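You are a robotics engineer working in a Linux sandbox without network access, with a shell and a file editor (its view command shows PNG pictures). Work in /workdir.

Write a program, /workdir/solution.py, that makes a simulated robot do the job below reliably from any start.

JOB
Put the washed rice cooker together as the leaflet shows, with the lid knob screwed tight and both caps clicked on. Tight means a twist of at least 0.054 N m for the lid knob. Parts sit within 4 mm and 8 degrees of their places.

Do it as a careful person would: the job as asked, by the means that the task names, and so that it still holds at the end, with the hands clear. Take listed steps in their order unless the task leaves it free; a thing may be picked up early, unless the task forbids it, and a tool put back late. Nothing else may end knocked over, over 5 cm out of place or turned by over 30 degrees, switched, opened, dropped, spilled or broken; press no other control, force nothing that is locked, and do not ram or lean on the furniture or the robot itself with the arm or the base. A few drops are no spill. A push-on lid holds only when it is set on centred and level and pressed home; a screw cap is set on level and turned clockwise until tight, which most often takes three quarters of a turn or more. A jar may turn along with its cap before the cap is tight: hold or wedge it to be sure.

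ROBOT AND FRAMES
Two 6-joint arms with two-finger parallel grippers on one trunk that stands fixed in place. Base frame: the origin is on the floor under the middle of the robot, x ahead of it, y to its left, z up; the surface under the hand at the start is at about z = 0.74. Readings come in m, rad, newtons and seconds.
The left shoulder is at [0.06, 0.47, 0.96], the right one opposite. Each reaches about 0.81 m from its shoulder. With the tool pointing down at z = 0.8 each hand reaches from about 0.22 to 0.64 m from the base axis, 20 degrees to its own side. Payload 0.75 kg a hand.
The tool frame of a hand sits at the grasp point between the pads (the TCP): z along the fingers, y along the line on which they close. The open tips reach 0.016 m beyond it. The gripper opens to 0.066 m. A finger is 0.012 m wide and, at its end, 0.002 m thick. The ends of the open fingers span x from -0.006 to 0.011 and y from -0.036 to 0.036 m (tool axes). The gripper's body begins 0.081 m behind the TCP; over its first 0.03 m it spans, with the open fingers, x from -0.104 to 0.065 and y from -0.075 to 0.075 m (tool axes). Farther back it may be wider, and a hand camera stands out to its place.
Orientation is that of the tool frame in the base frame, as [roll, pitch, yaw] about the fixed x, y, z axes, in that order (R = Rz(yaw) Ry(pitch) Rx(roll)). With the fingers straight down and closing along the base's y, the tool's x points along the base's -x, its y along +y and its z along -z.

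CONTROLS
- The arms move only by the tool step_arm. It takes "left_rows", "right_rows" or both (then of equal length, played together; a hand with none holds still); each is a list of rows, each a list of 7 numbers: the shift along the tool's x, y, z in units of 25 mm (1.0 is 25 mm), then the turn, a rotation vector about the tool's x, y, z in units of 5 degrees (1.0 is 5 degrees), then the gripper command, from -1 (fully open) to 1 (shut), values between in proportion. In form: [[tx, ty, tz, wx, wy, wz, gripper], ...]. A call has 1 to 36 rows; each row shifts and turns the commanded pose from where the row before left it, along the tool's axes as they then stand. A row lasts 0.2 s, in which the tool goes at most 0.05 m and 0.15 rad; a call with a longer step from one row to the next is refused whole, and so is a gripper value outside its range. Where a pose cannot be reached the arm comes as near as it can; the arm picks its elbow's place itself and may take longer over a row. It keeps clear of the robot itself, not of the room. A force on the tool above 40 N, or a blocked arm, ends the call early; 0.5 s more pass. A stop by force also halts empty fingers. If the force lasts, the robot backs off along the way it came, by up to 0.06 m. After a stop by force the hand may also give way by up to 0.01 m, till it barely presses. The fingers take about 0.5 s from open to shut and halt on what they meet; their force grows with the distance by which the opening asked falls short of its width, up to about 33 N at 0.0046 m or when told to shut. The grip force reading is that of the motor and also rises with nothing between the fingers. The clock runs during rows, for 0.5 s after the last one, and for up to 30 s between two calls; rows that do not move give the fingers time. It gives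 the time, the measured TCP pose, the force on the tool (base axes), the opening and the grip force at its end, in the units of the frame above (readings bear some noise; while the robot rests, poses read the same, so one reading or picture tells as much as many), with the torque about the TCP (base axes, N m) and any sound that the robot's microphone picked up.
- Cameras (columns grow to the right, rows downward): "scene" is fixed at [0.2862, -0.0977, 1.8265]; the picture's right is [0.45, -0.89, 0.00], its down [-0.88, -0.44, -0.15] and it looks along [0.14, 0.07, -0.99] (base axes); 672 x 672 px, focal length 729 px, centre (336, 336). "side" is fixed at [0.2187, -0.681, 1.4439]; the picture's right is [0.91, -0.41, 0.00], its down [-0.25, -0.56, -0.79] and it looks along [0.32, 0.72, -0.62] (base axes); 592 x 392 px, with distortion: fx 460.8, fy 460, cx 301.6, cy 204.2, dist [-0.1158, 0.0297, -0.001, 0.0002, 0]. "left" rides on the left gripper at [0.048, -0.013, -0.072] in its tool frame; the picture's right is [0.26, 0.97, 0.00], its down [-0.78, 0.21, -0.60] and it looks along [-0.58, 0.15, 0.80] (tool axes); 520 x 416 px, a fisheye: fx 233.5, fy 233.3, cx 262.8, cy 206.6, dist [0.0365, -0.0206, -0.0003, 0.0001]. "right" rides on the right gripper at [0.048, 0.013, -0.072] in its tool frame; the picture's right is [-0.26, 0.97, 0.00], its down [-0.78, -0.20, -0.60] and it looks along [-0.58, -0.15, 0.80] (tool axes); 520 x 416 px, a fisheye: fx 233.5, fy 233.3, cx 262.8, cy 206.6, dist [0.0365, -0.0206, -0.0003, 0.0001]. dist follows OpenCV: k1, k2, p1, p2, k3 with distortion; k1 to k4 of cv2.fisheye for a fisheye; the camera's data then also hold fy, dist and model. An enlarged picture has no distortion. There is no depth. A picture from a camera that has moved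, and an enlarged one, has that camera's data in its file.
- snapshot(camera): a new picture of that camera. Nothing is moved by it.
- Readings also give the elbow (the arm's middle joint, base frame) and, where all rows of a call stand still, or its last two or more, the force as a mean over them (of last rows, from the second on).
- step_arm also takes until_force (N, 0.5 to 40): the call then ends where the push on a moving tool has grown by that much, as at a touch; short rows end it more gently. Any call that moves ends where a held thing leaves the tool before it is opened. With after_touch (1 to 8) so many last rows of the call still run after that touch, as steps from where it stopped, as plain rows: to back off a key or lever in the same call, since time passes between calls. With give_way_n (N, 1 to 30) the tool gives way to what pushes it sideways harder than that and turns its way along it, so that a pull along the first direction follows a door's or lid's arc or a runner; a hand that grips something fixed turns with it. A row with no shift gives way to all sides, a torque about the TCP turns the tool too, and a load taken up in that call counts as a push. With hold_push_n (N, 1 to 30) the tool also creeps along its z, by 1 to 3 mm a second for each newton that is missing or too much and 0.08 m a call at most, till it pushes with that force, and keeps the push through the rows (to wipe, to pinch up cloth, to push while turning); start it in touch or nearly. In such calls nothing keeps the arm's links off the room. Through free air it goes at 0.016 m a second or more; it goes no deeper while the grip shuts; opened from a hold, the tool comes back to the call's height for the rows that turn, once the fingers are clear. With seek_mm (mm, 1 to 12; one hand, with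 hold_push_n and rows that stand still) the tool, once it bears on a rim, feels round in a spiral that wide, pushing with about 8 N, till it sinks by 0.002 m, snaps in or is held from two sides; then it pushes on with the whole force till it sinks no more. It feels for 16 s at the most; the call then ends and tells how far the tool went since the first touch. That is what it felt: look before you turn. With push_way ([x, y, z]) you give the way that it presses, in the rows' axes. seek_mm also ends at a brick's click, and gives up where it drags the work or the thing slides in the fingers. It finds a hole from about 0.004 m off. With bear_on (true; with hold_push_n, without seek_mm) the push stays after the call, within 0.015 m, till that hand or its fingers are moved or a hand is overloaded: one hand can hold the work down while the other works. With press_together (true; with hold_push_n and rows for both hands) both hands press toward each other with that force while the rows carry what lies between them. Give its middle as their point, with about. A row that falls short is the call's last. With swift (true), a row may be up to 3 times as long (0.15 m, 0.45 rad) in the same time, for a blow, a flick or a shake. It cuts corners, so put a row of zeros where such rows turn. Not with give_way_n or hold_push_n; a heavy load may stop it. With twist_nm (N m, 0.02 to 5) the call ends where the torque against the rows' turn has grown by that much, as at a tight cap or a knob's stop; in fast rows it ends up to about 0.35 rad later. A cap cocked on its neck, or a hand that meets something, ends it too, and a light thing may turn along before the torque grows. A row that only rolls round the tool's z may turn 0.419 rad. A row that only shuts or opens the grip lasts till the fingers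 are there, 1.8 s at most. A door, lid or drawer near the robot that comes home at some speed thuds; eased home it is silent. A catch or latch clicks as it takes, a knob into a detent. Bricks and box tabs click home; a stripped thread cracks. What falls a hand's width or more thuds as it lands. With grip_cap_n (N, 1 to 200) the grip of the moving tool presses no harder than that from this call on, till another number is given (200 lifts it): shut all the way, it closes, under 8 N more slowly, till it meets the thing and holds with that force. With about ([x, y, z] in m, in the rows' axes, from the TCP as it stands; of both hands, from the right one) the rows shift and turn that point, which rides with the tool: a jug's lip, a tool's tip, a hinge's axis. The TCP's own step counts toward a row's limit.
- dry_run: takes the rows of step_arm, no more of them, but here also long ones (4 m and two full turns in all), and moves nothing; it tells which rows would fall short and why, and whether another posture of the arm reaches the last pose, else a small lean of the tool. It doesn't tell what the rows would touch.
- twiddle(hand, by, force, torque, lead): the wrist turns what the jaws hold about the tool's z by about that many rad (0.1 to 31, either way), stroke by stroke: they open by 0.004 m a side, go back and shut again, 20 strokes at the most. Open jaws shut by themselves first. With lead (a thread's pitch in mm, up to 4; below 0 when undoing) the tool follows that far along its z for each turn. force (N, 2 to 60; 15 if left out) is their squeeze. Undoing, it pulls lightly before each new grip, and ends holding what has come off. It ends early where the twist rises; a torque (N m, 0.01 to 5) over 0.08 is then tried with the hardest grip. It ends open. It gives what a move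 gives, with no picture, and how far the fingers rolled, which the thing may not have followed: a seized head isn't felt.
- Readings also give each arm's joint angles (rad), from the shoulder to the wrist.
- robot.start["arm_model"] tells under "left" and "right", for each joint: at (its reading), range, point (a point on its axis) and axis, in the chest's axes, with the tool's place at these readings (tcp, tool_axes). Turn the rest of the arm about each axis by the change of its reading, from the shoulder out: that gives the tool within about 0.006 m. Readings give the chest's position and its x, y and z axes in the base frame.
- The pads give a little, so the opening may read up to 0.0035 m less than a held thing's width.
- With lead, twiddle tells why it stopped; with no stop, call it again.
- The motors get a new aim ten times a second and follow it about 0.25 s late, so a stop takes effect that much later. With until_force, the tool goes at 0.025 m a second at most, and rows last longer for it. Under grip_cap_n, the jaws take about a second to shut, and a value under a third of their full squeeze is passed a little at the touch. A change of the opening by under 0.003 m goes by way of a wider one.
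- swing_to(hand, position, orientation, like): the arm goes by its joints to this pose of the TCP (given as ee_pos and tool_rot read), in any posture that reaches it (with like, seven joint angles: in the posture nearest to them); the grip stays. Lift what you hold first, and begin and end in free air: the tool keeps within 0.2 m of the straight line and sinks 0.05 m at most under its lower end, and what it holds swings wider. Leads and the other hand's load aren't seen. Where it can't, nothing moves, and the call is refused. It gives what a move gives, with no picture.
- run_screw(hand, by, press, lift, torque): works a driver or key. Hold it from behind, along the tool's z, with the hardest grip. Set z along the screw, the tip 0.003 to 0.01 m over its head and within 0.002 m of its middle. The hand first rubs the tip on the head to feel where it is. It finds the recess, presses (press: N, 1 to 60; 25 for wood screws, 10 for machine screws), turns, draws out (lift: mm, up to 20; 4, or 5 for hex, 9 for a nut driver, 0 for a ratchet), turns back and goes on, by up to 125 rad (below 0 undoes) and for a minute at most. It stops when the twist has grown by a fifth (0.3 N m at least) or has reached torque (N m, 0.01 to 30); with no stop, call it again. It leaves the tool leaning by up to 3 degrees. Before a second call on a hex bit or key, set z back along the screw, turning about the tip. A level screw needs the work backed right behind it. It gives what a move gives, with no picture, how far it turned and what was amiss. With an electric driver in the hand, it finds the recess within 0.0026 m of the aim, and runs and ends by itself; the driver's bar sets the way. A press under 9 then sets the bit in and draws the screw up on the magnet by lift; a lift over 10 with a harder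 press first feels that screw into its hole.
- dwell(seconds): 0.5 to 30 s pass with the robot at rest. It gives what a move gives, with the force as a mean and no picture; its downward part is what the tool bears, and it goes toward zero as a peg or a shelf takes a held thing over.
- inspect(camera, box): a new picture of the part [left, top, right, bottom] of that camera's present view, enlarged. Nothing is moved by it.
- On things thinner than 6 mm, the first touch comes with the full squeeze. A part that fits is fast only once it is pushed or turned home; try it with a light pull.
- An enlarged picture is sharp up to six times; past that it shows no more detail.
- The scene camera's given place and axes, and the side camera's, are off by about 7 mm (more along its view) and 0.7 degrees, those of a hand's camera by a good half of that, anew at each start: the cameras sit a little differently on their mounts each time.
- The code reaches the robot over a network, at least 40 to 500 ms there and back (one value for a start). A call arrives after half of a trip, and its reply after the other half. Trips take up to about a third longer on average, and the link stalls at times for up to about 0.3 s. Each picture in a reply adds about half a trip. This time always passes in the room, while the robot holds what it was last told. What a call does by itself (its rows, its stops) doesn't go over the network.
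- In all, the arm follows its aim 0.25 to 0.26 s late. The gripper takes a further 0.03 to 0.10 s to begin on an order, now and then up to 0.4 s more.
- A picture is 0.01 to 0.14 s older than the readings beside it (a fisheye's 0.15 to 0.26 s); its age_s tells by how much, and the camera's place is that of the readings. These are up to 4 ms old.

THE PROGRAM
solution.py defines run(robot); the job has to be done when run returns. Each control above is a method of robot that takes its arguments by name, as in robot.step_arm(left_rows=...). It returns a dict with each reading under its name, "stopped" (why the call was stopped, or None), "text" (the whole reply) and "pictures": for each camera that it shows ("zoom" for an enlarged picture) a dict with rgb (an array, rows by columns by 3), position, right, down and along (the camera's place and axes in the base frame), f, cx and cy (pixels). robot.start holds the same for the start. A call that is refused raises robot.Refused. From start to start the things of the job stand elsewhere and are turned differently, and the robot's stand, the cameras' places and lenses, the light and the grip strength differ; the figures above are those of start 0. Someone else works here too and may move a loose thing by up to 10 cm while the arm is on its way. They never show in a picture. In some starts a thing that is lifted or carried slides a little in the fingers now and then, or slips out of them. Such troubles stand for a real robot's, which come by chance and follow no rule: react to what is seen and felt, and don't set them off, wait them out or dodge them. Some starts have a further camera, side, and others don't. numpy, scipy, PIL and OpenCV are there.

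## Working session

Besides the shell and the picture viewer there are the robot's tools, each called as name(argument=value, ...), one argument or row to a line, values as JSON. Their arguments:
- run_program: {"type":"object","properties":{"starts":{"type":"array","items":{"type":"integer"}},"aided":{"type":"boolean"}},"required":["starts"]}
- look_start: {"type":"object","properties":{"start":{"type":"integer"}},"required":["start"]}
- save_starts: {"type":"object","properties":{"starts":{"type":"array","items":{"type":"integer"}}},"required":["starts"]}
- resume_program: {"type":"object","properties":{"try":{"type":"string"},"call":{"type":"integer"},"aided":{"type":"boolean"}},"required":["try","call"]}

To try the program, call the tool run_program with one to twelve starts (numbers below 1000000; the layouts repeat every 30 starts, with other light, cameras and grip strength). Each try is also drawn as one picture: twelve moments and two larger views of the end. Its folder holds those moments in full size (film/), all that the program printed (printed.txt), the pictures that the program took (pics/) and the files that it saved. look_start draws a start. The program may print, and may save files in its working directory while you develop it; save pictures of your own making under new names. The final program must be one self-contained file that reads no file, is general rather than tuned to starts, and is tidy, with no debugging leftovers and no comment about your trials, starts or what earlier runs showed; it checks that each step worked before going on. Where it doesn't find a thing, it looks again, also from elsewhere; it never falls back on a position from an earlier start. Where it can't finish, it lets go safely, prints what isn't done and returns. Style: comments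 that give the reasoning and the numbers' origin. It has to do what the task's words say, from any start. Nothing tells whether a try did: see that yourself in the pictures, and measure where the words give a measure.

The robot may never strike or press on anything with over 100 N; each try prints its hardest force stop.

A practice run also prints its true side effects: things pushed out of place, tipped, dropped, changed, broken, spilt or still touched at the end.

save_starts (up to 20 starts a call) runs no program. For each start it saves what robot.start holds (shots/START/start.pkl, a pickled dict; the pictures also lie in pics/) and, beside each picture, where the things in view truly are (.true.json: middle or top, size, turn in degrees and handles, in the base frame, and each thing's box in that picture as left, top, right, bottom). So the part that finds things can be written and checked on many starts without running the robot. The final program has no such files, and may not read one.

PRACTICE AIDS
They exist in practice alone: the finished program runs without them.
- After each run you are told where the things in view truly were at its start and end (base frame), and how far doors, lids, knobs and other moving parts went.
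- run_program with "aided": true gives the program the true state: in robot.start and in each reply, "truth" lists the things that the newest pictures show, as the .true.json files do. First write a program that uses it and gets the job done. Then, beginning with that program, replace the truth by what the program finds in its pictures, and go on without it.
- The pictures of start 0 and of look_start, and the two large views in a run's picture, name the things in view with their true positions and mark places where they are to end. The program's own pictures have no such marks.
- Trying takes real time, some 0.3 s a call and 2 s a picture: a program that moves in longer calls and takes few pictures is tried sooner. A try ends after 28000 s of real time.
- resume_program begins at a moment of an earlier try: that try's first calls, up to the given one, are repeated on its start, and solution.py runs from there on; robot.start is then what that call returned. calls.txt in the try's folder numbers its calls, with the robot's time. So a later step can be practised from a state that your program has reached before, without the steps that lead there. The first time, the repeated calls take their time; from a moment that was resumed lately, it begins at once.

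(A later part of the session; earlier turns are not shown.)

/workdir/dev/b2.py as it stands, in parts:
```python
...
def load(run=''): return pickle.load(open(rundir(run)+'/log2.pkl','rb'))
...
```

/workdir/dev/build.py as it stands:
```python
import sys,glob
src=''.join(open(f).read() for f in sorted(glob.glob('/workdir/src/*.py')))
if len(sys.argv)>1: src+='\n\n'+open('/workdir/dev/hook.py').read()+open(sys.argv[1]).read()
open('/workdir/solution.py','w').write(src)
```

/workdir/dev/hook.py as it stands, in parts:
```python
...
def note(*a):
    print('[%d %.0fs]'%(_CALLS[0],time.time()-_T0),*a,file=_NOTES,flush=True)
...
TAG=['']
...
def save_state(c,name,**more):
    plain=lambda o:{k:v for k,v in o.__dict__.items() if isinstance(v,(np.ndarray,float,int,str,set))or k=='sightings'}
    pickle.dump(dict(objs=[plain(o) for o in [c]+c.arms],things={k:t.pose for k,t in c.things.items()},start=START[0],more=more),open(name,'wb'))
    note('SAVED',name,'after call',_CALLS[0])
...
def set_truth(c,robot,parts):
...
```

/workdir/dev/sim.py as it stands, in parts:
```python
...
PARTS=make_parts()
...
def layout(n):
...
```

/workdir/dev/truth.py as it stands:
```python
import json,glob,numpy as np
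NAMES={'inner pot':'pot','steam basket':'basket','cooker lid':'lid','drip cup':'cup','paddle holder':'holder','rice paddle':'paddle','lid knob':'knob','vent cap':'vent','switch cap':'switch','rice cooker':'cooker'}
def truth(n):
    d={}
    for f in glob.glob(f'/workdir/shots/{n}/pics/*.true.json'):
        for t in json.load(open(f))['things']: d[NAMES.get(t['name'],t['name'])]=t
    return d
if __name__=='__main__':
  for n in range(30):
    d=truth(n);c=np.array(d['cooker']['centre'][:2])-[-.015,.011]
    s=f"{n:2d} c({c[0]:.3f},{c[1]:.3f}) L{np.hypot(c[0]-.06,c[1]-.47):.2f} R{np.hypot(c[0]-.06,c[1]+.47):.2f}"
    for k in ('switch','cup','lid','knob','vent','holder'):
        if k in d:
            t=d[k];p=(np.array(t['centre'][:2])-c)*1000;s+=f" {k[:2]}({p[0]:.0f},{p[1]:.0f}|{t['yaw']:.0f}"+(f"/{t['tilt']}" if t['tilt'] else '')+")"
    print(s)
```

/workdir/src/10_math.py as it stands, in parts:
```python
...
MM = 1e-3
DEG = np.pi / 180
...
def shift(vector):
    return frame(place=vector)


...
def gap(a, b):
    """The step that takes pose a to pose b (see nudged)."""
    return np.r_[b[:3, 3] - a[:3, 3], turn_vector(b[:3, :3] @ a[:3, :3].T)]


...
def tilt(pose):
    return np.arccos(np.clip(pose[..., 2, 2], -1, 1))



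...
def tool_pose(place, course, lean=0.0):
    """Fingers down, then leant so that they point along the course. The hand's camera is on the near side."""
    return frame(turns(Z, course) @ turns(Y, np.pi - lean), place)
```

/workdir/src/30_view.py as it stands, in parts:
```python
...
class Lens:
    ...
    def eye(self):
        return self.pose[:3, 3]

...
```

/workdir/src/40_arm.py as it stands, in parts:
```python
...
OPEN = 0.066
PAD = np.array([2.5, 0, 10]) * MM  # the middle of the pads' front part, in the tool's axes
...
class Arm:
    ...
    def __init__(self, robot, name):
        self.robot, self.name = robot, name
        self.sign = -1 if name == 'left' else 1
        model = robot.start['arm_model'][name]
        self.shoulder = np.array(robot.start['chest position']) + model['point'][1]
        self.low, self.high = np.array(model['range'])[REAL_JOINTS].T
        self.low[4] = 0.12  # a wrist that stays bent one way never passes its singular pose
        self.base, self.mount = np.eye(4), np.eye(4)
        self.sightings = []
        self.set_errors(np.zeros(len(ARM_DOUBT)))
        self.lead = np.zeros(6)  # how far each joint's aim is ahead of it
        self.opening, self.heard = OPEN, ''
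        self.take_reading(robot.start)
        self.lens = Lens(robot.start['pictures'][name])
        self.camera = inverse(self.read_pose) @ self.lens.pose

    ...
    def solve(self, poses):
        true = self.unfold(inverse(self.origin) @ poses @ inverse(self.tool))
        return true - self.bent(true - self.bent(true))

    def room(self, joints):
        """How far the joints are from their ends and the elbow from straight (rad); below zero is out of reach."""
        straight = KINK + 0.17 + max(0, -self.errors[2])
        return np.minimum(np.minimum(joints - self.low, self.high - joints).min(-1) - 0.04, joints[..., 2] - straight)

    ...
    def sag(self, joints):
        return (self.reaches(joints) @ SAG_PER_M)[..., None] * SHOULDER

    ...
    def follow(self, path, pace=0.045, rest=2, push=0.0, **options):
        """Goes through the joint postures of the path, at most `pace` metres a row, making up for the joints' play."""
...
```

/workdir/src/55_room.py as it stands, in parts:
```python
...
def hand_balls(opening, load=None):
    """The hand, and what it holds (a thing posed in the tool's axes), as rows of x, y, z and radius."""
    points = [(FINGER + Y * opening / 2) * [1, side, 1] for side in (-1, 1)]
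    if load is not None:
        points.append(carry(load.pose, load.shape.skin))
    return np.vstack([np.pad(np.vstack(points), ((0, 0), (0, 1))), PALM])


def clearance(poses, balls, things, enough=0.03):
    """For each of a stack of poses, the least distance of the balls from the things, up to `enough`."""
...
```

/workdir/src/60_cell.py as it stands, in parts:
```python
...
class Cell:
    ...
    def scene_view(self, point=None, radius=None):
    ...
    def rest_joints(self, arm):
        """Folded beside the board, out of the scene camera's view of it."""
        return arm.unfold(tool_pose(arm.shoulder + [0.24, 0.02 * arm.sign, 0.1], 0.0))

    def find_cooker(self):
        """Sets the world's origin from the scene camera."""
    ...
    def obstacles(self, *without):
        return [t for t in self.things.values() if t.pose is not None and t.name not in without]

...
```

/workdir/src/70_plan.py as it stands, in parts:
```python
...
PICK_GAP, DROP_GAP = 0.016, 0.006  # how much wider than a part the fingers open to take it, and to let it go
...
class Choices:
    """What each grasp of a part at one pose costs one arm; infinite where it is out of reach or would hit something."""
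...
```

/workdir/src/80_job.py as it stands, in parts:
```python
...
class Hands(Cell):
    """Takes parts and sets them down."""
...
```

resume_program(
  try="022_start6",
  call=212,
  aided=true,
)

```text
start 6: the program ran to its end; ended at 556 s after 121 calls; force stops 0; side effects: none; picture: runs/025_start6/film.png
truly, at the start (base frame, m): inner pot middle [0.536, 0.329, 0.789], turned -90.0 degrees; steam basket middle [0.324, 0.322, 0.768], turned -76.0 degrees; cooker lid middle [0.506, -0.135, 0.769], turned 16.0 degrees; drip cup middle [0.352, 0.147, 0.769], turned 101.0 degrees; paddle holder middle [0.298, -0.108, 0.771], turned 116.0 degrees; rice paddle middle [0.356, -0.172, 0.824], turned -90.0 degrees; lid knob middle [0.36, 0.007, 0.761], turned 96.0 degrees; vent cap middle [0.343, 0.213, 0.757], turned 143.0 degrees; switch cap middle [0.375, -0.113, 0.757], turned 72.0 degrees; tamari flask middle [0.316, -0.305, 0.756], turned -87.0 degrees; mirin flask middle [0.391, -0.305, 0.756], turned -94.0 degrees; rice cooker middle [0.501, 0.115, 0.802], turned -90.0 degrees; walnut board middle [0.451, 0.104, 0.761], turned -90.0 degrees; starch packet middle [0.471, -0.303, 0.758], turned -85.0 degrees; sesame tin middle [0.556, -0.26, 0.759], turned -82.0 degrees; ginger tin middle [0.561, -0.34, 0.76], turned -102.0 degrees
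truly, at the end (base frame, m): inner pot middle [0.519, 0.101, 0.834], turned -62.0 degrees; steam basket middle [0.519, 0.101, 0.867], turned -158.0 degrees; cooker lid middle [0.52, 0.1, 0.889], turned -124.0 degrees; drip cup middle [0.516, 0.205, 0.819], turned 90.0 degrees; paddle holder middle [0.299, -0.109, 0.771], turned 116.0 degrees; rice paddle middle [0.357, -0.172, 0.824], turned -90.0 degrees; lid knob middle [0.52, 0.1, 0.908], turned 84.0 degrees; vent cap middle [0.343, 0.213, 0.757], turned 143.0 degrees; switch cap middle [0.42, 0.102, 0.801], turned 91.0 degrees; rice cooker middle [0.502, 0.114, 0.802], turned -89.0 degrees; walnut board middle [0.451, 0.104, 0.761], turned -90.0 degrees; green teacup middle [0.674, 0.239, 0.773], turned -90.0 degrees; white cruet middle [0.666, 0.319, 0.778], turned -50.0 degrees; brown carton left bottom flap middle [0.336, -0.475, 0.748], turned to 0.0 degrees (shut 90.0, open 0.0); brown carton front bottom flap middle [0.332, -0.505, 0.742], turned to 0.0 degrees (shut 90.0, open 0.0); brown carton left wall middle [0.416, -0.475, 0.748], turned to 2.0 degrees (shut 90.0, open 0.0)
truly, parts that move: brown carton left bottom flap turns from 90 (shut) to 0 (open) degrees: 0 at the start, 0 to 0 on the way, 0 at the end; brown carton front bottom flap turns from 90 (shut) to 0 (open) degrees: 0 at the start, 0 to 0 on the way, 0 at the end; brown carton left wall turns from 90 (shut) to 0 (open) degrees: 2 at the start, 2 to 2 on the way, 2 at the end
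```

```bash
cd /workdir && cut -c1-220 runs/025_start6/notes.txt | grep -v SAVED | tail -n +14; cat runs/025_start6/printed.txt
```

```text
[5 15s] mid -38.581164507620436
[11 19s] miss [-0.7  0.  -0.7  1.5 -2.2 -4.8]
[12 21s] shut pad [  0.9  -0.9 163.7] w 31.0 gf 33 F [-2.3  1.4  3.6] M [ 9. 13.  7.]
[13 31s] turn pad [  1.9  -0.2 163.8] w 31.0 gf 33 F [-9.1  4.2  3.2] M [-10. -27.  15.]
[15 36s] open pad [  1.8   0.2 163.6] w 48.0 gf 0 F [-7.6  3.8 -0.4] M [ -2. -12.   6.]
[16 37s] 0 lid knob [518. 103. 911.] y-21.0 t0; cooker li [518. 103. 889.] y-89.0 t0; steam bas [518. 102. 867.] y-150.0 t0; inner pot [518. 102. 834.] y-59.0 t0; rice cook [502. 115. 802.] y-89.0 t0;
[19 40s] miss [-0.3  0.5 -0.5 -6.1 -0.3  0.7]
[20 41s] shut pad [  0.6  -1.4 163.6] w 30.6 gf 33 F [ 3.3 -3.5  3.5] M [ 2. 21.  8.]
[21 53s] turn pad [  2.   -0.9 163.5] w 30.6 gf 33 F [-9.3  5.   2.1] M [ -1. -32.  13.]
[23 56s] open pad [  1.1  -0.3 162.5] w 47.5 gf 0 F [-9.2  4.9 -0.9] M [ 1.  5. -2.]
[24 57s] 1 lid knob [517. 101. 910.] y-161.0 t0; cooker li [517. 101. 889.] y-91.0 t0; steam bas [518. 102. 867.] y-150.0 t0; inner pot [518. 102. 834.] y-59.0 t0; rice cook [502. 115. 802.] y-89.0 t0;
[27 61s] miss [ 0.3  0.  -0.7 -6.1 -0.3 -4.3]
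[28 62s] shut pad [ -0.1  -0.7 164. ] w 30.3 gf 33 F [-6.3  7.8  0.4] M [-31.   5. -14.]
[29 66s]    >> stopped in row 4 (left hand): the torque grew by the amount asked; the commanded pose is now the measured one stopped in row 4 (left hand): the torque grew by the amount asked; the commanded pose is now th
[29 66s] STOP stopped in row 4 (left hand): the torque grew by the amount asked; the commanded pose is now the measured one 52.57330766685371
[29 66s]  pad [ -0.3   0.4 167. ] w 30.1 gf 32 F [-7.3  9.  -3.3] M [-14.  -5.  -8.]
[31 68s] open pad [  1.   -0.6 170. ] w 48.1 gf 0 F [-6.8  8.5 -1.8] M [-16.  -9.  -7.]
[32 69s] 2 lid knob [517. 103. 910.] y-179.0 t0; cooker li [517. 103. 889.] y-89.0 t0; steam bas [518. 102. 867.] y-149.0 t0; inner pot [518. 102. 834.] y-59.0 t0; rice cook [502. 115. 802.] y-89.0 t0;
[35 86s] miss [ -0.5   0.2   6.7 -12.4  -1.2  -9.8]
[36 89s] shut pad [  1.   -1.1 156.7] w 30.7 gf 34 F [-7.5  7.8  0.3] M [-20. -23.  -9.]
[37 106s] turn pad [  0.   -0.6 157.1] w 30.7 gf 33 F [-11.3   5.7  -0.8] M [-13. -19.  11.]
[39 109s] open pad [  0.1  -1.3 160.2] w 47.7 gf 0 F [-4.8  2.7 -0.6] M [ 4. -3.  5.]
[40 110s] 3 lid knob [517. 103. 910.] y35.0 t0; cooker li [517. 103. 889.] y-104.0 t0; steam bas [517. 102. 867.] y-155.0 t0; inner pot [518. 101. 834.] y-62.0 t0; rice cook [502. 115. 802.] y-89.0 t0;
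[43 113s] miss [-0.1  0.3 -0.8 -1.6 -3.7 -4.8]
[44 115s] shut pad [  0.4  -0.9 163.8] w 30.9 gf 33 F [-4.8  5.2  0.5] M [1. 5. 4.]
[45 138s] turn pad [  2.1  -1.3 163.5] w 30.7 gf 33 F [-9.8  5.1  1.7] M [  1. -14.  13.]
[47 141s] open pad [  1.8  -0.4 164. ] w 47.9 gf 0 F [-8.   4.2 -1.2] M [ 6. -4.  4.]
[48 142s] 4 lid knob [518. 103. 910.] y-105.0 t0; cooker li [518. 103. 889.] y-106.0 t0; steam bas [517. 101. 867.] y-155.0 t0; inner pot [518. 101. 834.] y-62.0 t0; rice cook [502. 115. 802.] y-89.0 t0;
[52 146s] miss [ 0.4 -0.   0.2 -4.8 -3.  -1.3]
[53 149s] shut pad [  0.1  -1.1 162.3] w 30.1 gf 33 F [ 1.2 -3.1  6.4] M [17. 28.  3.]
[54 164s] turn pad [  1.9   0.5 161.9] w 30.1 gf 33 F [-10.1   5.3   1.5] M [  3. -44.  12.]
[56 169s] open pad [  1.9   0.5 161.8] w 48.1 gf 0 F [-4.2  2.7 -0.1] M [-7. -2.  0.]
[57 169s] 5 lid knob [517. 102. 909.] y115.0 t0; cooker li [517. 102. 889.] y-106.0 t0; steam bas [517. 101. 867.] y-155.0 t0; inner pot [518. 101. 834.] y-62.0 t0; rice cook [502. 115. 802.] y-89.0 t0;
[62 174s] miss [ 0.5  0.2  1.1 -6.1 -0.3 -2.3]
[63 175s] shut pad [ -0.6  -0.9 161.7] w 30.7 gf 33 F [-4.2  4.7  0.7] M [ 4. 11.  2.]
[64 192s] turn pad [  1.8   0.2 161.6] w 30.7 gf 33 F [-9.3  4.8  1.4] M [-22. -33.  16.]
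[66 198s] open pad [  1.9   0.4 160.8] w 47.9 gf 0 F [-5.6  3.2  0.4] M [ 1. -4.  3.]
[67 198s] 6 lid knob [518. 102. 909.] y-26.0 t0; cooker li [518. 102. 889.] y-108.0 t0; steam bas [517. 101. 867.] y-155.0 t0; inner pot [518. 101. 834.] y-62.0 t0; rice cook [502. 115. 802.] y-89.0 t0;
[72 203s] miss [ 0.9  0.3  0.7 -5.1 -3.5  4.7]
[73 205s] shut pad [ -0.5  -1.  162.4] w 30.1 gf 33 F [-1.5  0.9  3. ] M [ 6. -1.  4.]
[74 220s] turn pad [  1.6  -0.2 162.3] w 30.1 gf 33 F [-7.2  5.2  3.7] M [-13. -21.  12.]
[76 225s] open pad [  1.1  -0.  162.4] w 48.1 gf 0 F [-3.6  2.5  0.1] M [ 0.  4. -1.]
[77 225s] 7 lid knob [518. 101. 909.] y-85.0 t0; cooker li [518. 101. 889.] y-108.0 t0; steam bas [517. 101. 867.] y-155.0 t0; inner pot [518. 101. 834.] y-62.0 t0; rice cook [502. 115. 802.] y-89.0 t0;
[82 230s] miss [-0.3  0.9 -0.8  1.8 -1.1 -1.8]
[83 232s] shut pad [  0.3  -1.5 163.9] w 30.1 gf 33 F [-1.2  1.9  2.6] M [ 6.  8. 14.]
[84 250s] turn pad [  2.   -2.1 163.7] w 30.1 gf 33 F [-6.8  4.   4. ] M [ -5. -16.  11.]
[86 253s] open pad [  2.2  -2.1 163.6] w 48.1 gf 0 F [-3.3  1.7  1.1] M [  1. -16.   3.]
[87 254s] 8 lid knob [519. 100. 908.] y-146.0 t0; cooker li [519. 100. 889.] y-110.0 t0; steam bas [517. 101. 867.] y-155.0 t0; inner pot [519. 101. 834.] y-62.0 t0; rice cook [502. 115. 802.] y-89.0 t0;
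[91 258s] miss [-0.5  0.8 -0.7 -6.3 -1.1  2.7]
[92 259s] shut pad [  0.7  -1.6 163.7] w 30.1 gf 33 F [ 1.  -1.2  5.3] M [14. 21.  7.]
[93 269s] turn pad [  0.8  -1.1 163.4] w 30.1 gf 33 F [-7.3  4.   4.5] M [ 12. -23.   6.]
[95 273s] open pad [  0.   -0.7 163.8] w 48.1 gf 0 F [-3.5  1.7 -0.3] M [-12. -11.   5.]
[96 274s] 9 lid knob [517. 101. 908.] y154.0 t0; cooker li [517. 101. 889.] y-110.0 t0; steam bas [517. 101. 867.] y-155.0 t0; inner pot [518. 101. 834.] y-62.0 t0; rice cook [502. 114. 802.] y-89.0 t0;
[101 278s] miss [ 0.1 -0.3  0.3 -3.3 -7.   0.2]
[102 279s] shut pad [ -0.   -0.8 162.7] w 30.1 gf 33 F [-1.5  0.5  2.3] M [14.  1.  2.]
[103 295s] turn pad [  2.1  -1.1 162.4] w 30.1 gf 33 F [-9.1  5.3  3.7] M [ 11. -40.  16.]
[105 300s] open pad [  1.9  -1.  162.2] w 48.1 gf 0 F [-5.2  2.8  0. ] M [ -7. -18.   5.]
[106 301s] 10 lid knob [519. 101. 908.] y94.0 t0; cooker li [519. 101. 889.] y-113.0 t0; steam bas [518. 103. 867.] y-155.0 t0; inner pot [519. 101. 834.] y-62.0 t0; rice cook [502. 114. 802.] y-89.0 t0;
[109 304s] miss [ 0.3  0.  -0.4 -5.5 -5.4  0.7]
[110 307s] shut pad [ -0.2  -1.2 163.7] w 30.1 gf 33 F [-4.8  5.6 -0.1] M [-15.   1.  -9.]
[111 310s]    >> stopped in row 4 (left hand): the torque grew by the amount asked; the commanded pose is now the measured one stopped in row 4 (left hand): the torque grew by the amount asked; the commanded pose is now 
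[111 310s] STOP stopped in row 4 (left hand): the torque grew by the amount asked; the commanded pose is now the measured one 28.326630231189768
[111 310s]  pad [ -0.1   0.  166. ] w 30.1 gf 33 F [-6.6  7.2 -2.9] M [-16.   1.  -6.]
[113 313s] open pad [  0.3  -0.9 166.8] w 48.1 gf 0 F [-5.9  6.  -1.3] M [-5. -7. -4.]
[114 314s] 11 lid knob [519. 102. 908.] y93.0 t0; cooker li [519. 102. 889.] y-114.0 t0; steam bas [519. 101. 867.] y-157.0 t0; inner pot [519. 101. 834.] y-62.0 t0; rice cook [502. 114. 802.] y-89.0 t0;
[116 318s] miss [  0.2   0.6   4.1 -13.4  -4.5  -4.8]
[117 321s] shut pad [  0.2  -1.5 159.2] w 30.3 gf 33 F [-5.5  5.3 -0.1] M [-8.  6. -4.]
[118 328s]    >> stopped in row 5 (left hand): the torque grew by the amount asked; the commanded pose is now the measured one stopped in row 5 (left hand): the torque grew by the amount asked; the commanded pose is now 
[118 328s] STOP stopped in row 5 (left hand): the torque grew by the amount asked; the commanded pose is now the measured one 21.25921402270167
[118 328s]  pad [ -0.2  -1.3 159.2] w 30.3 gf 33 F [-2.2  3.  -0.7] M [ -7. -18. -10.]
[120 332s] open pad [ -0.1  -0.9 159.6] w 48.1 gf 0 F [-2.2  2.3 -0.4] M [8. 9. 6.]
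[121 332s] 12 lid knob [520. 100. 908.] y84.0 t0; cooker li [520. 100. 889.] y-124.0 t0; steam bas [519. 101. 867.] y-158.0 t0; inner pot [519. 101. 834.] y-62.0 t0; rice cook [502. 114. 802.] y-89.0 t0;
[121 332s] end
```

```bash
cd /workdir && sed -i 's/                self.lead = np.zeros(6)\n                raise/XX/' src/40_arm.py && python3 - <<'E'
p='src/40_arm.py';s=open(p).read()
s=s.replace('''                self.lead = np.zeros(6)
                raise Trouble''','''                self.lead = self.sag(self.joints)  # a stop sets the aim to the reading
                raise Trouble''')
open(p,'w').write(s)
E
python3 dev/truth.py; python3 dev/sim.py
```

```text
 0 c(0.516,0.054) L0.62 R0.69 sw(-251,172|-109/90) cu(-164,107|36) li(107,-232|93/11) kn(-254,-32|96/90) ve(-110,-291|-154) ho(-179,-111|12)
 1 c(0.566,0.054) L0.66 R0.73 sw(-236,27|55/37) cu(-216,82|101) li(53,-197|-80) kn(-242,-260|-74/24) ve(-60,-143|-121) ho(-67,-302|86)
 2 c(0.566,0.054) L0.66 R0.73 sw(-210,26|114) cu(-153,-67|-124) li(-24,-217|-35) kn(-242,-212|102/26) ve(-152,-243|-32) ho(-174,-117|-93)
 3 c(0.516,0.104) L0.58 R0.73 sw(-7,-184|-120) cu(-200,114|30) li(110,-236|-76/10) kn(-227,25|174) ve(-202,-76|35) ho(-200,-185|144)
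 4 c(0.516,0.004) L0.65 R0.66 sw(-58,-153|161) cu(-203,-49|96) li(67,-189|-91) kn(-164,-205|173) ve(-162,-7|-92) ho(-224,4|-106)
 5 c(0.516,0.004) L0.65 R0.66 sw(-137,4|-88) cu(-176,-148|-106) li(95,-217|69) kn(-244,-155|53/23) ve(-248,-265|-167) ho(-98,-142|81)
 6 c(0.516,0.104) L0.58 R0.73 sw(-141,-217|72) cu(-164,43|101) li(-10,-239|16) kn(-156,-97|96) ve(-173,109|143) ho(-218,-212|116)
 7 c(0.566,0.054) L0.66 R0.73 sw(-207,-5|-51) cu(-229,90|-97) li(53,-226|134) kn(-239,-136|173/30) ve(-242,-293|110) ho(-82,-156|-167)
 8 c(0.616,0.004) L0.73 R0.73 sw(-71,-140|-95) cu(-200,-71|-52) li(55,-212|-159) kn(-249,72|141) ve(-158,27|0) ho(-123,-200|-172)
 9 c(0.566,0.054) L0.66 R0.73 sw(-104,-257|79) cu(-228,-5|-48) li(96,-215|89) kn(-185,76|33) ve(-256,118|177) ho(-45,-345|63/90)
10 c(0.516,0.004) L0.65 R0.66 sw(-227,62|165) cu(-173,118|-66) li(33,-234|-123) kn(-216,-198|27) ve(-219,-13|-50) ho(-122,-202|65)
11 c(0.566,0.054) L0.66 R0.73 sw(-247,4|126) cu(-147,-86|-7) li(-27,-225|26) kn(-205,-235|59) ve(-260,-162|150) ho(-197,-335|93/51)
12 c(0.516,0.004) L0.65 R0.66 sw(-174,130|-166) cu(-228,72|-74) li(-3,-227|-171) kn(-243,16|-42/23) ve(-208,-107|102) ho(-198,-182|-102)
13 c(0.566,0.054) L0.66 R0.73 sw(-167,-242|-30) cu(-252,161|10) li(103,-201|-77/12) kn(-252,-194|-6) ve(-247,-35|54) ho(-214,-123|82)
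14 c(0.566,0.054) L0.66 R0.73 sw(-244,-151|-61) cu(-158,22|-89) li(87,-200|81) kn(-238,-8|31/32) ve(-74,-226|-65) ho(-182,-158|50)
15 c(0.566,0.054) L0.66 R0.73 sw(-163,102|-155) cu(-180,-114|88) li(74,-205|-84) kn(-253,52|162) ve(-127,-207|2) ho(-248,-242|-7)
16 c(0.566,0.054) L0.66 R0.73 sw(-238,49|133/31) cu(-10,-125|-90) li(20,-230|-90) kn(-200,-137|96) ve(-243,-227|57) ho(-171,-75|114)
17 c(0.516,0.004) L0.65 R0.66 sw(-220,9|-4) cu(-158,123|74) li(89,-194|-175) kn(-92,-149|-96) ve(-250,-70|104) ho(-189,-153|-95)
18 c(0.516,0.104) L0.58 R0.73 sw(-248,65|-114/90) cu(-152,-69|-165) li(69,-181|92) kn(-239,-201|134/30) ve(-243,111|91) ho(-78,-289|18)
19 c(0.616,0.054) L0.69 R0.76 sw(-175,-129|64) cu(-163,112|-168) li(20,-230|-90) kn(-253,-166|-158) ve(-154,45|-2) ho(-85,-202|159)
20 c(0.566,0.054) L0.66 R0.73 sw(-205,-57|104) cu(-218,60|-76) li(-16,-222|-157) kn(-228,-293|-44) ve(-169,46|78) ho(-217,-212|26)
21 c(0.616,0.104) L0.67 R0.80 sw(-226,-152|-114) cu(-175,59|42) li(10,-179|-4) kn(-198,126|-174) ve(-99,-129|84) ho(-219,-249|179)
22 c(0.516,0.004) L0.65 R0.66 sw(-225,-85|-60) cu(-106,-162|55) li(62,-224|-69) kn(-208,-159|38) ve(-240,-229|121) ho(-231,-305|-20)
23 c(0.516,0.054) L0.62 R0.69 sw(-74,-246|60) cu(-140,107|-2) li(88,-216|65) kn(-222,-223|-173) ve(-178,40|16) ho(-165,-25|164)
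24 c(0.566,0.054) L0.66 R0.73 sw(-134,-42|-97) cu(-166,30|147) li(111,-207|9/10) kn(-249,-186|28) ve(-253,118|139) ho(-253,-262|-175)
25 c(0.566,0.054) L0.66 R0.73 sw(-226,-6|-89) cu(-242,-145|-88/23) li(8,-195|-171) kn(-240,-243|-169/29) ve(-106,-295|32) ho(-150,-128|79)
26 c(0.566,0.054) L0.66 R0.73 sw(-171,-236|74) cu(-166,-55|124) li(44,-204|80) kn(-244,41|-73/22) ve(-240,-81|156/38) ho(-231,-206|-34)
27 c(0.566,0.054) L0.66 R0.73 sw(-69,-161|-39) cu(-123,-136|-161) li(38,-202|-81) kn(-253,-54|66) ve(-245,-101|114) ho(-202,-172|111)
28 c(0.566,0.054) L0.66 R0.73 sw(-215,-293|163) cu(-249,-142|-74/16) li(-13,-244|176) kn(-145,14|-153) ve(-81,-131|88) ho(-160,-209|-64)
29 c(0.516,0.004) L0.65 R0.66 sw(-166,40|30) cu(-156,118|153) li(56,-220|129) kn(-120,-237|-157) ve(-68,-248|47) ho(-82,-328|100/22)
[('switch cap', (288, 2)), ('drip cup', (436, 2)), ('inner pot', (24, 24)), ('steam basket', (32, 24)), ('lid', (333, 1)), ('lid knob', (96, 24)), ('vent cap', (96, 24)), ('paddle holder', (216, 1)), ('paddle', (100, 2))]
0 |cap NONE |cup Lw40:0@0>0@0 |pot NONE |bas Lw16:15@14>15@-45 |lid Rw5:41@3>52@75 Lw5:15@-135>15@-29 |kno Lw32:15@6>75@14 |cap Rw19:15@175>15@105 Lw19:30@-15>30@0 |hol Rw56:15@-168>15@90 |pad Rw9:30@0>30@0 6s
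1 |cap Lw26:20@55>30@0 |cup Lw40:15@-79>15@-90 |pot NONE |bas Lw16:22@-92>22@-45 |lid Rw5:52@54>52@44 |kno Rw32:22@-149>45@44 |cap NONE |hol Rw56:30@-94>30@90 |pad Rw9:37@0>37@0 2s
2 |cap Lw26:15@24>15@0 |cup Lw40:15@-124>15@-90 |pot NONE |bas Lw16:22@-75>22@-45 |lid Rw5:52@84>52@29 |kno Rw32:19@173>45@44 |cap NONE |hol Rw56:37@87>37@90 |pad Rw9:37@0>37@0 2s
3 |cap Lw26:45@-29>45@0 |cup Lw40:0@0>0@0 |pot NONE |bas Lw16:7@14>7@-45 |lid Rw5:47@66>52@44 |kno Lw32:7@-50>7@-45 |cap Lw19:15@-55>15@-15 |hol Rw56:30@-36>30@90 |pad Rw9:45@0>45@0 1s
4 |cap Rw26:15@71>15@0 |cup Lw40:15@-84>15@-90 |pot NONE |bas Lw16:22@-90>22@-45 |lid Rw5:22@44>22@44 |kno Rw32:30@-21>30@45 |cap NONE |hol Rw56:15@74>15@90 |pad Rw9:22@0>22@0 3s
5 |cap Lw26:15@2>15@0 |cup Lw3:52@-15>52@0 |pot NONE |bas Lw16:22@-97>22@-45 |lid Rw5:15@54>15@-45 Rw5:22@104>22@44 |kno Rw32:7@152>30@45 |cap NONE |hol Rw56:7@-99>7@90 |pad Rw9:22@0>22@0 3s
6 |cap Rw15:7@-108>7@-165 Lw26:15@-75>15@0 |cup Lw40:0@0>0@0 |pot NONE |bas Lw16:7@29>7@-45 |lid Rw5:60@121>60@14 |kno Lw32:15@-54>15@-45 |cap Lw19:15@-97>15@-15 |hol Rw56:30@-64>30@90 |pad Rw9:45@0>45@0 2s
7 |cap Lw26:15@-141>15@0 |cup Lw40:15@-97>15@-90 |pot NONE |bas Lw16:22@-75>22@-45 |lid Rw5:22@-30>22@90 Rw5:52@60>52@75 |kno Lw32:18@-73>30@-45 |cap NONE |hol Rw56:37@12>37@90 |pad Rw9:37@0>37@0 2s
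8 |cap Rw15:15@84>15@60 Lw26:30@-30>30@0 |cup Lw40:60@-52>60@-90 |pot NONE |bas Lw16:45@45>45@-45 |lid Rw5:52@-9>52@59 |kno Lw32:45@5>45@-45 |cap NONE |hol Rw20:0@0>0@0 Rw56:52@-14>52@90 |pad Rw9:45@0>45@0 2s
9 |cap Rw26:37@169>37@0 |cup Lw40:15@-48>15@-90 |pot NONE |bas Lw16:22@-75>22@-45 |lid Rw5:22@14>22@164 Lw5:22@-60>22@-29 |kno Lw32:30@2>30@-45 |cap NONE |hol NONE |pad Rw9:37@0>37@0 3s
10 |cap Lw26:15@-105>15@0 |cup Lw40:7@-66>7@-90 |pot NONE |bas Lw16:22@-90>22@-45 |lid Rw5:22@11>22@44 |kno Rw32:30@-48>30@45 |cap NONE |hol Rw56:15@-115>15@90 |pad Rw9:22@0>22@0 3s
11 |cap NONE |cup Lw40:22@-6>22@-90 |pot NONE |bas Lw16:22@-75>22@-45 |lid Rw5:7@86>7@-44 Lw5:22@-60>22@-45 |kno Rw32:45@-46>45@44 |cap NONE |hol Rw20:13@-7>37@0 Rw56:37@90>37@90 |pad Rw9:37@0>37@0 3s
12 |cap Lw26:15@-76>15@0 |cup Lw40:15@-74>15@-90 |pot NONE |bas Lw16:22@-90>22@-45 |lid Rw5:22@-36>22@44 |kno Rw32:13@107>30@44 |cap NONE |hol Rw56:7@78>7@90 |pad Rw9:22@0>22@0 3s
13 |cap Rw26:37@-120>37@0 |cup Lw40:15@9>15@-90 |pot NONE |bas Lw16:22@-75>22@-45 |lid Rw5:44@50>52@29 |kno Lw32:37@-36>37@-45 |cap NONE |hol Rw20:0@0>0@0 Rw56:37@-14>37@90 |pad Rw9:37@0>37@0 2s
14 |cap NONE |cup Lw40:15@-89>15@-90 |pot NONE |bas Lw16:22@25>22@-45 |lid Rw5:52@-9>52@89 Rw5:52@-15>52@75 |kno Lw32:8@-69>30@-45 |cap NONE |hol Rw20:0@0>0@0 Rw56:37@-14>37@90 |pad Rw9:37@0>37@0 3s
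15 |cap Lw26:15@-65>15@0 |cup Lw40:22@-92>22@-90 |pot NONE |bas Lw16:22@-75>22@-45 |lid Rw5:52@51>52@44 |kno Lw32:30@11>30@-45 |cap NONE |hol Rw20:7@83>7@14 Rw56:37@105>37@90 |pad Rw9:37@0>37@0 2s
16 |cap Lw26:22@-27>15@0 |cup Rw40:30@90>30@59 Lw40:15@-119>15@-90 |pot NONE |bas Lw16:22@23>22@-45 |lid Rw5:52@59>52@59 |kno Lw32:30@-99>30@-45 |cap NONE |hol Rw20:7@24>7@75 Rw56:37@-14>37@90 |pad Rw9:37@0>37@0 3s
17 |cap Lw26:15@-94>15@0 |cup Lw40:7@-106>7@-90 |pot NONE |bas Lw16:22@-90>22@-45 |lid Rw5:22@-25>22@59 |kno Rw32:30@83>30@45 |cap NONE |hol Rw56:15@85>15@90 |pad Rw9:22@0>22@0 3s
18 |cap NONE |cup Lw40:0@0>0@0 |pot NONE |bas Lw16:7@-64>7@-45 |lid Rw5:22@31>22@119 Lw5:15@-75>15@14 |kno Lw32:14@-47>22@-45 |cap Lw19:15@-179>15@0 |hol Rw56:30@-162>30@90 |pad Rw9:45@0>45@0 3s
19 |cap Lw26:30@-25>30@0 |cup Lw3:22@-78>22@0 |pot NONE |bas Lw16:37@-105>37@-30 |lid Rw5:60@59>60@59 |kno Lw32:37@-23>37@-30 |cap NONE |hol Rw56:15@-21>15@75 Rw20:67@-14>67@0 |pad Rw9:52@0>52@0 1s
20 |cap Lw26:15@13>15@0 |cup Lw40:15@-76>15@-90 |pot NONE |bas Lw16:22@-75>22@-45 |lid Rw5:52@-22>52@44 |kno Rw32:45@-29>45@45 |cap NONE |hol Rw56:37@-154>37@90 |pad Rw9:37@0>37@0 2s
21 |cap Lw26:15@-24>15@0 |cup Lw40:22@-138>22@-90 |pot NONE |bas Lw16:30@-75>30@-30 |lid NONE |kno Lw32:30@-99>30@-29 |cap NONE |hol Lw20:67@-91>67@0 |pad Rw9:67@0>67@0 1s
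22 |cap Rw26:15@29>15@0 |cup Lw3:45@-35>45@0 |pot NONE |bas Lw16:22@-100>22@-45 |lid Rw5:22@65>22@44 |kno Rw32:30@128>30@45 |cap NONE |hol Rw56:0@0>0@0 |pad Rw9:22@0>22@0 3s
23 |cap Rw26:22@150>22@0 |cup Lw40:0@0>0@0 |pot NONE |bas Lw16:15@14>15@-45 |lid Rw5:22@50>22@-29 Rw5:52@105>52@29 |kno Lw32:37@-68>37@-45 |cap Lw19:30@-103>30@0 |hol Rw56:22@-15>22@90 |pad Rw9:30@0>30@0 1s
24 |cap Lw26:15@-7>15@0 |cup Lw40:15@-33>15@-90 |pot NONE |bas Lw16:22@-75>22@-45 |lid Rw5:43@27>52@-15 Rw5:52@105>52@44 |kno Lw32:37@-32>37@-45 |cap NONE |hol Rw20:67@-85>67@0 |pad Rw9:37@0>37@0 2s
25 |cap Lw26:15@1>15@0 |cup Lw40:32@-45>22@-90 |pot NONE |bas Lw16:22@-88>22@-45 |lid Rw5:52@-21>52@59 |kno Rw32:22@-124>45@45 |cap NONE |hol Rw20:0@0>0@0 Rw56:37@-14>37@90 |pad Rw9:37@0>37@0 2s
26 |cap Rw15:22@-106>22@29 Lw26:15@-60>15@0 |cup Lw40:15@-56>15@-90 |pot NONE |bas Lw16:22@-75>22@-45 |lid Rw5:22@5>22@105 Rw5:52@-30>52@59 |kno Lw32:15@-104>30@-45 |cap NONE |hol Rw20:0@0>0@0 Rw56:37@105>37@90 |pad Rw9:37@0>37@0 3s
27 |cap Rw15:7@-39>7@45 Lw26:15@-45>15@0 |cup Lw3:30@-71>30@0 |pot NONE |bas Lw16:22@-88>22@-45 |lid Rw5:52@69>52@59 |kno Lw32:30@-24>30@-45 |cap NONE |hol Rw56:37@-69>37@90 |pad Rw9:37@0>37@0 2s
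28 |cap Rw26:37@72>37@0 |cup Lw40:24@-36>15@-90 |pot NONE |bas Lw16:22@-75>22@-45 |lid Rw5:52@-34>52@59 |kno Lw32:30@-3>30@-45 |cap NONE |hol Rw20:0@0>0@0 Rw56:37@90>37@90 |pad Rw9:37@0>37@0 2s
29 |cap Lw26:15@-60>15@0 |cup Lw40:15@-27>15@-90 |pot NONE |bas Lw16:22@14>22@-45 |lid Rw5:52@-51>52@90 |kno Rw32:30@-67>30@45 |cap NONE |hol Rw3:14@-5>7@0 |pad Rw9:22@0>22@0 3s
```

```bash
cd /workdir && cat > /tmp/d1.py <<'E'
__name__='x';exec(open('/workdir/dev/sim.py').read())
def why(n,name):
    ce=layout(n)
    for p in PARTS:
        if p.name==name: break
        ce.things[p.name].pose=p.home
    p=ce.things[name];th=ce.obstacles(name)
    for a in ce.arms:
        for pose,tk,rise in((p.pose,True,.04),(p.home,False,p.depth+.01)):
            ch=Choices(a,p,pose,tk,rise);ok=np.isfinite(ch.cost);s=f'{n} {name} {a.name} take={tk} reach {ok.sum()}'
            if ok.any():
                lean=(np.pi-tilt(ch.tools[ok]))/DEG;s+=f' lean {lean.min():.0f}..{lean.max():.0f}'
                w=np.broadcast_to(p.widths[:,None],ok.shape)[ok]
                for ww in np.unique(w):
                    F={t.name:clearance(ch.tools[ok][w==ww],hand_balls(min(OPEN,ww+(PICK_GAP if tk else DROP_GAP))),[t]) for t in th}
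                    m=np.min(list(F.values()),0);i=m.argmax()
                    s+=f' | w{ww*1e3:.0f} best {m[i]*1e3:.1f} lean {lean[w==ww][i]:.0f} '+min(F,key=lambda k:F[k][i])+f' free {(m>.0008).sum()}'+(f' lean {lean[w==ww][m>.0008].min():.0f}..{lean[w==ww][m>.0008].max():.0f}' if (m>.0008).any() else '')
            print(s)
for n,k in ((2,'inner pot'),(2,'vent cap'),(8,'vent cap'),(21,'vent cap'),(11,'switch cap'),(0,'switch cap'),(9,'paddle holder'),(21,'lid')): why(n,k)
E
python3 /tmp/d1.py
```

```text
2 inner pot left take=True reach 302 lean 12..46 | w7 best 30.0 lean 46 cooker free 291 lean 12..46
2 inner pot left take=False reach 158 lean 12..46 | w7 best 0.4 lean 12 cooker free 0
2 inner pot right take=True reach 0
2 inner pot right take=False reach 28 lean 32..46 | w7 best -1.2 lean 46 cooker free 0
2 vent cap left take=True reach 0
2 vent cap left take=False reach 226 lean 30..90 | w19 best 1.5 lean 75 lid knob free 4 lean 75..75
2 vent cap right take=True reach 856 lean 0..90 | w19 best 1.6 lean 23 board free 36 lean 23..53
2 vent cap right take=False reach 72 lean 53..90 | w19 best -2.8 lean 75 lid knob free 0
8 vent cap left take=True reach 474 lean 0..90 | w19 best 3.0 lean 0 board free 290 lean 0..60
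8 vent cap left take=False reach 86 lean 53..90 | w19 best -4.7 lean 53 lid knob free 0
8 vent cap right take=True reach 262 lean 15..90 | w19 best 2.0 lean 15 board free 132 lean 15..60
8 vent cap right take=False reach 84 lean 53..90 | w19 best -4.7 lean 53 lid knob free 0
21 vent cap left take=True reach 152 lean 30..83 | w19 best 1.5 lean 53 board free 46 lean 30..53
21 vent cap left take=False reach 178 lean 38..90 | w19 best 0.5 lean 60 lid knob free 0
21 vent cap right take=True reach 270 lean 15..90 | w19 best 2.0 lean 15 board free 104 lean 15..53
21 vent cap right take=False reach 0
11 switch cap left take=True reach 166 lean 0..68 | w15 best -1.3 lean 23 board free 0 | w26 best -0.6 lean 53 board free 0
11 switch cap left take=False reach 156 lean 0..90 | w15 best -7.7 lean 38 cooker free 0 | w26 best 3.2 lean 75 cooker free 38 lean 8..83
11 switch cap right take=True reach 144 lean 0..90 | w15 best -1.5 lean 0 board free 0 | w26 best -0.6 lean 53 board free 0
11 switch cap right take=False reach 70 lean 30..83 | w15 best -7.7 lean 38 cooker free 0 | w26 best 2.8 lean 68 cooker free 18 lean 38..68
0 switch cap left take=True reach 256 lean 0..90 | w15 best -36.0 lean 90 table free 0 | w26 best 2.0 lean 0 table free 28 lean 0..15
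0 switch cap left take=False reach 180 lean 0..90 | w15 best -7.7 lean 38 cooker free 0 | w26 best 2.8 lean 68 cooker free 30 lean 8..68
0 switch cap right take=True reach 0
0 switch cap right take=False reach 108 lean 15..90 | w15 best -7.7 lean 38 cooker free 0 | w26 best 2.8 lean 68 cooker free 24 lean 23..68
9 paddle holder left take=True reach 0
9 paddle holder left take=False reach 0
9 paddle holder right take=True reach 52 lean 0..90 | w20 best -38.0 lean 90 table free 0 | w56 best 2.4 lean 0 board free 18 lean 0..53
9 paddle holder right take=False reach 38 lean 23..90 | w20 best 2.8 lean 90 cooker free 4 lean 68..90 | w56 best 19.5 lean 83 cooker free 13 lean 30..83
21 lid left take=True reach 0
21 lid left take=False reach 61 lean 53..83 | w5 best 13.8 lean 75 steam basket free 61 lean 53..83
21 lid right take=True reach 41 lean 53..83 | w5 best 27.5 lean 53 board free 12 lean 53..68
21 lid right take=False reach 0
```

```bash
cd /workdir && cat > /tmp/d2.py <<'E'
__name__='x';exec(open('/workdir/dev/sim.py').read())
for n in (0,4,2,21,19,8):
    ce=layout(n)
    for p in PARTS[:6]: ce.things[p.name].pose=p.home
    th=[ce.things[k] for k in('lid','lid knob','cooker')];a=ce.arms[0]
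    for z in (152.3,157,161):
        s=f'{n} z{z}:'
        H=np.arange(-110,30,5)
        for lean in range(10,91,5):
            P=tool_pose(np.array([37.5,0,z])*MM,H*DEG,lean*DEG)@shift(-PAD)
            ok=(a.room(a.solve(shift(Z*.012)@P))>0)
            if ok.any():
                f=clearance(P[ok],hand_balls(.021),th);s+=f' {lean}@{H[ok][f.argmax()]}:{f.max()*1e3:.1f}'
        print(s)
E
python3 /tmp/d2.py
```

```text
0 z152.3: 20@-15:0.4 25@0:1.7 30@0:1.0 35@-90:1.2 40@-100:1.4 45@-100:1.5 50@-105:1.6 55@-105:1.8 60@-105:2.0 65@-105:2.4 70@-105:2.7 75@-105:3.0 80@-105:2.3 85@-105:-1.8 90@-100:-4.3
0 z157: 20@-20:2.5 25@0:5.1 30@0:3.9 35@-95:2.7 40@-100:2.8 45@-100:3.1 50@-105:4.0 55@-105:4.6 60@-105:5.2 65@-105:5.2 70@-105:5.2 75@-105:5.3 80@-105:5.4 85@-105:2.5 90@-100:-1.8
0 z161: 20@-20:4.5 25@0:5.2 30@0:5.1 35@-95:3.9 40@-100:4.2 45@-100:4.4 50@-95:4.6 55@-105:5.1 60@-105:5.4 65@-105:5.7 70@-105:5.8 75@-105:5.9 80@-105:6.0 85@-105:6.0 90@-100:1.7
4 z152.3: 30@-20:-3.4 35@-80:-1.8 40@-85:0.0 45@-90:1.0 50@-95:1.6 55@-95:1.8 60@-95:2.0 65@-95:2.4 70@-100:2.7 75@-100:3.0 80@-100:2.3 85@-95:-1.9 90@-95:-5.7
4 z157: 30@-20:0.0 35@-80:0.4 40@-85:1.1 45@-90:2.5 50@-95:3.0 55@-95:3.2 60@-100:4.2 65@-100:4.7 70@-100:5.2 75@-100:5.3 80@-100:5.4 85@-95:2.1 90@-95:-2.2
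4 z161: 30@-30:0.6 35@-10:2.0 40@0:2.6 45@-90:2.9 50@-95:4.6 55@-95:4.6 60@-100:5.0 65@-100:5.2 70@-100:5.5 75@-100:5.7 80@-100:6.0 85@-100:6.0 90@-95:0.9
2 z152.3: 30@-20:-3.4 35@-5:-2.5 40@0:-1.6 45@-80:-1.2 50@-85:0.9 55@-90:1.3 60@-90:1.7 65@-90:2.1 70@-90:2.6 75@-90:3.0 80@-90:1.2 85@-90:-2.9 90@-90:-7.0
2 z157: 30@-25:-0.3 35@-5:0.9 40@-75:-0.1 45@-80:0.2 50@-85:1.1 55@-90:2.9 60@-90:3.0 65@-90:3.1 70@-90:3.3 75@-90:3.5 80@-90:3.7 85@-90:0.8 90@-90:-4.1
2 z161: 30@-30:0.6 35@-5:2.2 40@0:2.6 45@-80:0.9 50@-85:1.7 55@-90:3.4 60@-90:3.7 65@-90:4.0 70@-90:4.2 75@-90:4.3 80@-90:4.4 85@-90:4.4 90@-90:-0.7
21 z152.3: 35@-15:-3.1 40@0:-1.6 45@0:-1.6 50@0:-1.6 55@-80:-0.4 60@-80:-0.9 65@-80:-0.0 70@-80:0.5 75@-80:-0.1 80@-80:-1.5 85@-80:-6.2 90@-80:-10.3
21 z157: 35@-10:-1.1 40@0:-0.3 45@0:-1.6 50@-75:-1.3 55@-80:-0.4 60@-80:0.0 65@-80:0.4 70@-80:0.7 75@-80:1.0 80@-80:1.1 85@-80:-1.9 90@-80:-8.1
21 z161: 35@-15:1.2 40@0:2.6 45@0:0.4 50@-75:-0.0 55@-80:0.7 60@-80:0.8 65@-80:0.4 70@-80:0.7 75@-80:1.0 80@-80:1.2 85@-80:1.3 90@-80:-4.7
19 z152.3: 40@-35:-5.6 45@-45:-4.4 50@-45:-4.3 55@0:-1.5 60@0:-1.5 65@0:-1.5 70@-75:-1.9 75@-75:-1.2 80@-75:-2.8 85@-75:-7.5 90@-75:-13.5
19 z157: 45@-15:-4.3 50@-65:-4.1 55@0:-1.5 60@0:-1.5 65@0:-1.5 70@-75:-1.5 75@-75:-1.2 80@-75:-1.1 85@-75:-3.2 90@-75:-9.5
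19 z161: 45@-25:-2.3 50@-5:-2.4 55@-70:-1.5 60@-75:-0.4 65@-75:-0.5 70@-75:-1.5 75@-75:-1.2 80@-75:-1.1 85@-75:-1.0 90@-75:-5.5
8 z152.3: 50@-35:-6.2 55@-45:-4.3 60@-45:-5.3 65@-25:-3.6 70@-70:-4.5 75@-70:-4.0 80@-70:-4.1 85@-70:-8.2 90@-65:-14.2
8 z157: 50@-40:-5.3 55@-45:-4.3 60@-45:-4.5 65@-45:-4.4 70@-70:-3.4 75@-70:-3.3 80@-70:-3.3 85@-70:-4.5 90@-65:-9.5
8 z161: 55@-55:-5.1 60@-65:-4.1 65@-65:-4.1 70@-70:-2.6 75@-70:-3.3 80@-70:-3.2 85@-70:-3.1 90@-65:-6.8
```

```bash
cd /workdir && grep -h ">>" runs/*/notes.txt | sed 's/^\[[^]]*\] *//' | cut -c1-330 | sed 's/[0-9]\+/N/g' | sort | uniq -c | sort -rn | head -20; python3 - <<'E'
import pickle
L=pickle.load(open('runs/025_start6/log2.pkl','rb'))
print([e for e in L if e['kind']=='step_arm'][3]['reply']['text'])
print([(e['cam'],e['rgb'].shape) for e in pickle.load(open('runs/020_start6/log2.pkl','rb')) if e['kind']=='view'][:6])
E
```

```text
     35 >> None stops so far: N, the hardest at N N
      3 >> stopped in row N (left hand): the torque grew by the amount asked; the commanded pose is now the measured one stopped in row N (left hand): the torque grew by the amount asked; the commanded pose is now the measured one
      2 >> stopped in row N (left hand): the force on the tool passed its limit at N N (the readings are from after the stop); the commanded pose is now the measured one stops so far: N, the hardest at N N|stopped in row N (left hand): the force on the tool passed its limit at N N (the readings are from after the stop); the commanded
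      2 >> None right hand out of reach, approached as far as the arm can: row N (row N: the arm would meet the robot's body; short by N.N m and N.N rad)
      2 >> None left hand out of reach, approached as far as the arm can: row N (row N: the arm would meet the robot's body; short by N.N m and N.N rad)
      1 >> stopped in row N (right hand): it sank and bears again, or is held from two sides; the commanded pose is now the measured one the right tool went since the first touch: [-N.N, N.N, -N.N]|stopped in row N (right hand): it sank and bears again, or is held from two sides; the commanded pose is now the measured one
      1 >> stopped in row N (left hand): the held thing left the tool; the commanded pose is now the measured one stopped in row N (left hand): the held thing left the tool; the commanded pose is now the measured one
      1 >> None heard: snap
time: 321.6
left_ee_pos: [0.5135, 0.104, 0.9527]
left_tool_rot: [3.114, 0.288, 2.511]
left_contact_force: [-0.8, -0.1, -4.2]
left_mean force: [-0.02, 0.63, -4.35]
left_ft_torque: [-0.13, -0.17, 0.0]
left_width: 0.0479
left_grasp_force: 0.0
left_joint angles: [0.695, 0.642, 0.0, 0.997, -0.049, 1.218, 0.077]
left_elbow: [0.2349, 0.3251, 1.165]
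right_ee_pos: [0.2961, -0.4499, 1.0518]
right_tool_rot: [3.126, -0.026, 3.14]
right_contact_force: [0.9, 0.6, 1.0]
right_mean force: [0.53, 0.22, -0.2]
right_ft_torque: [0.0, -0.01, 0.03]
right_width: 0.0108
right_grasp_force: 0.0
right_joint angles: [0.07, -0.386, 0.0, 1.986, 0.017, 1.567, 0.072]
right_elbow: [0.002, -0.474, 1.2598]
left joints allow a turn about the tool's z of: [3.142, -2.967]
chest position: [-0.0001, 0.0, 0.96]
chest axes: [[1.0, 0.0, 0.0], [0.0, 1.0, 0.0], [0.0, 0.0, 1.0]]
[('scene', (672, 672, 3)), ('scene', (672, 672, 3)), ('left', (520, 520, 3)), ('left', (520, 520, 3)), ('left', (416, 520, 3)), ('left', (520, 520, 3))]
```

```bash
cd /workdir && cat > exp/e12.py <<'E'
def experiment(robot):
    c=Hands(robot)
    for a in c.arms: a.follow([c.rest_joints(a)])
    f=c.find_cooker();note('cooker',f.score,gap(np.eye(4),f.pose)*1e3)
    T=robot.truth;set_truth(c,robot,c.parts)
    for p in c.parts:
        TAG[0]=p.name;c.scene_view(p.centre+np.random.randn(3)*[.003,.003,0],max(.083,p.radius+.02))
    save_state(c,'cal.pkl',truth=robot.truth)
E
python3 dev/build.py exp/e12.py
```

```text
(no output)
```

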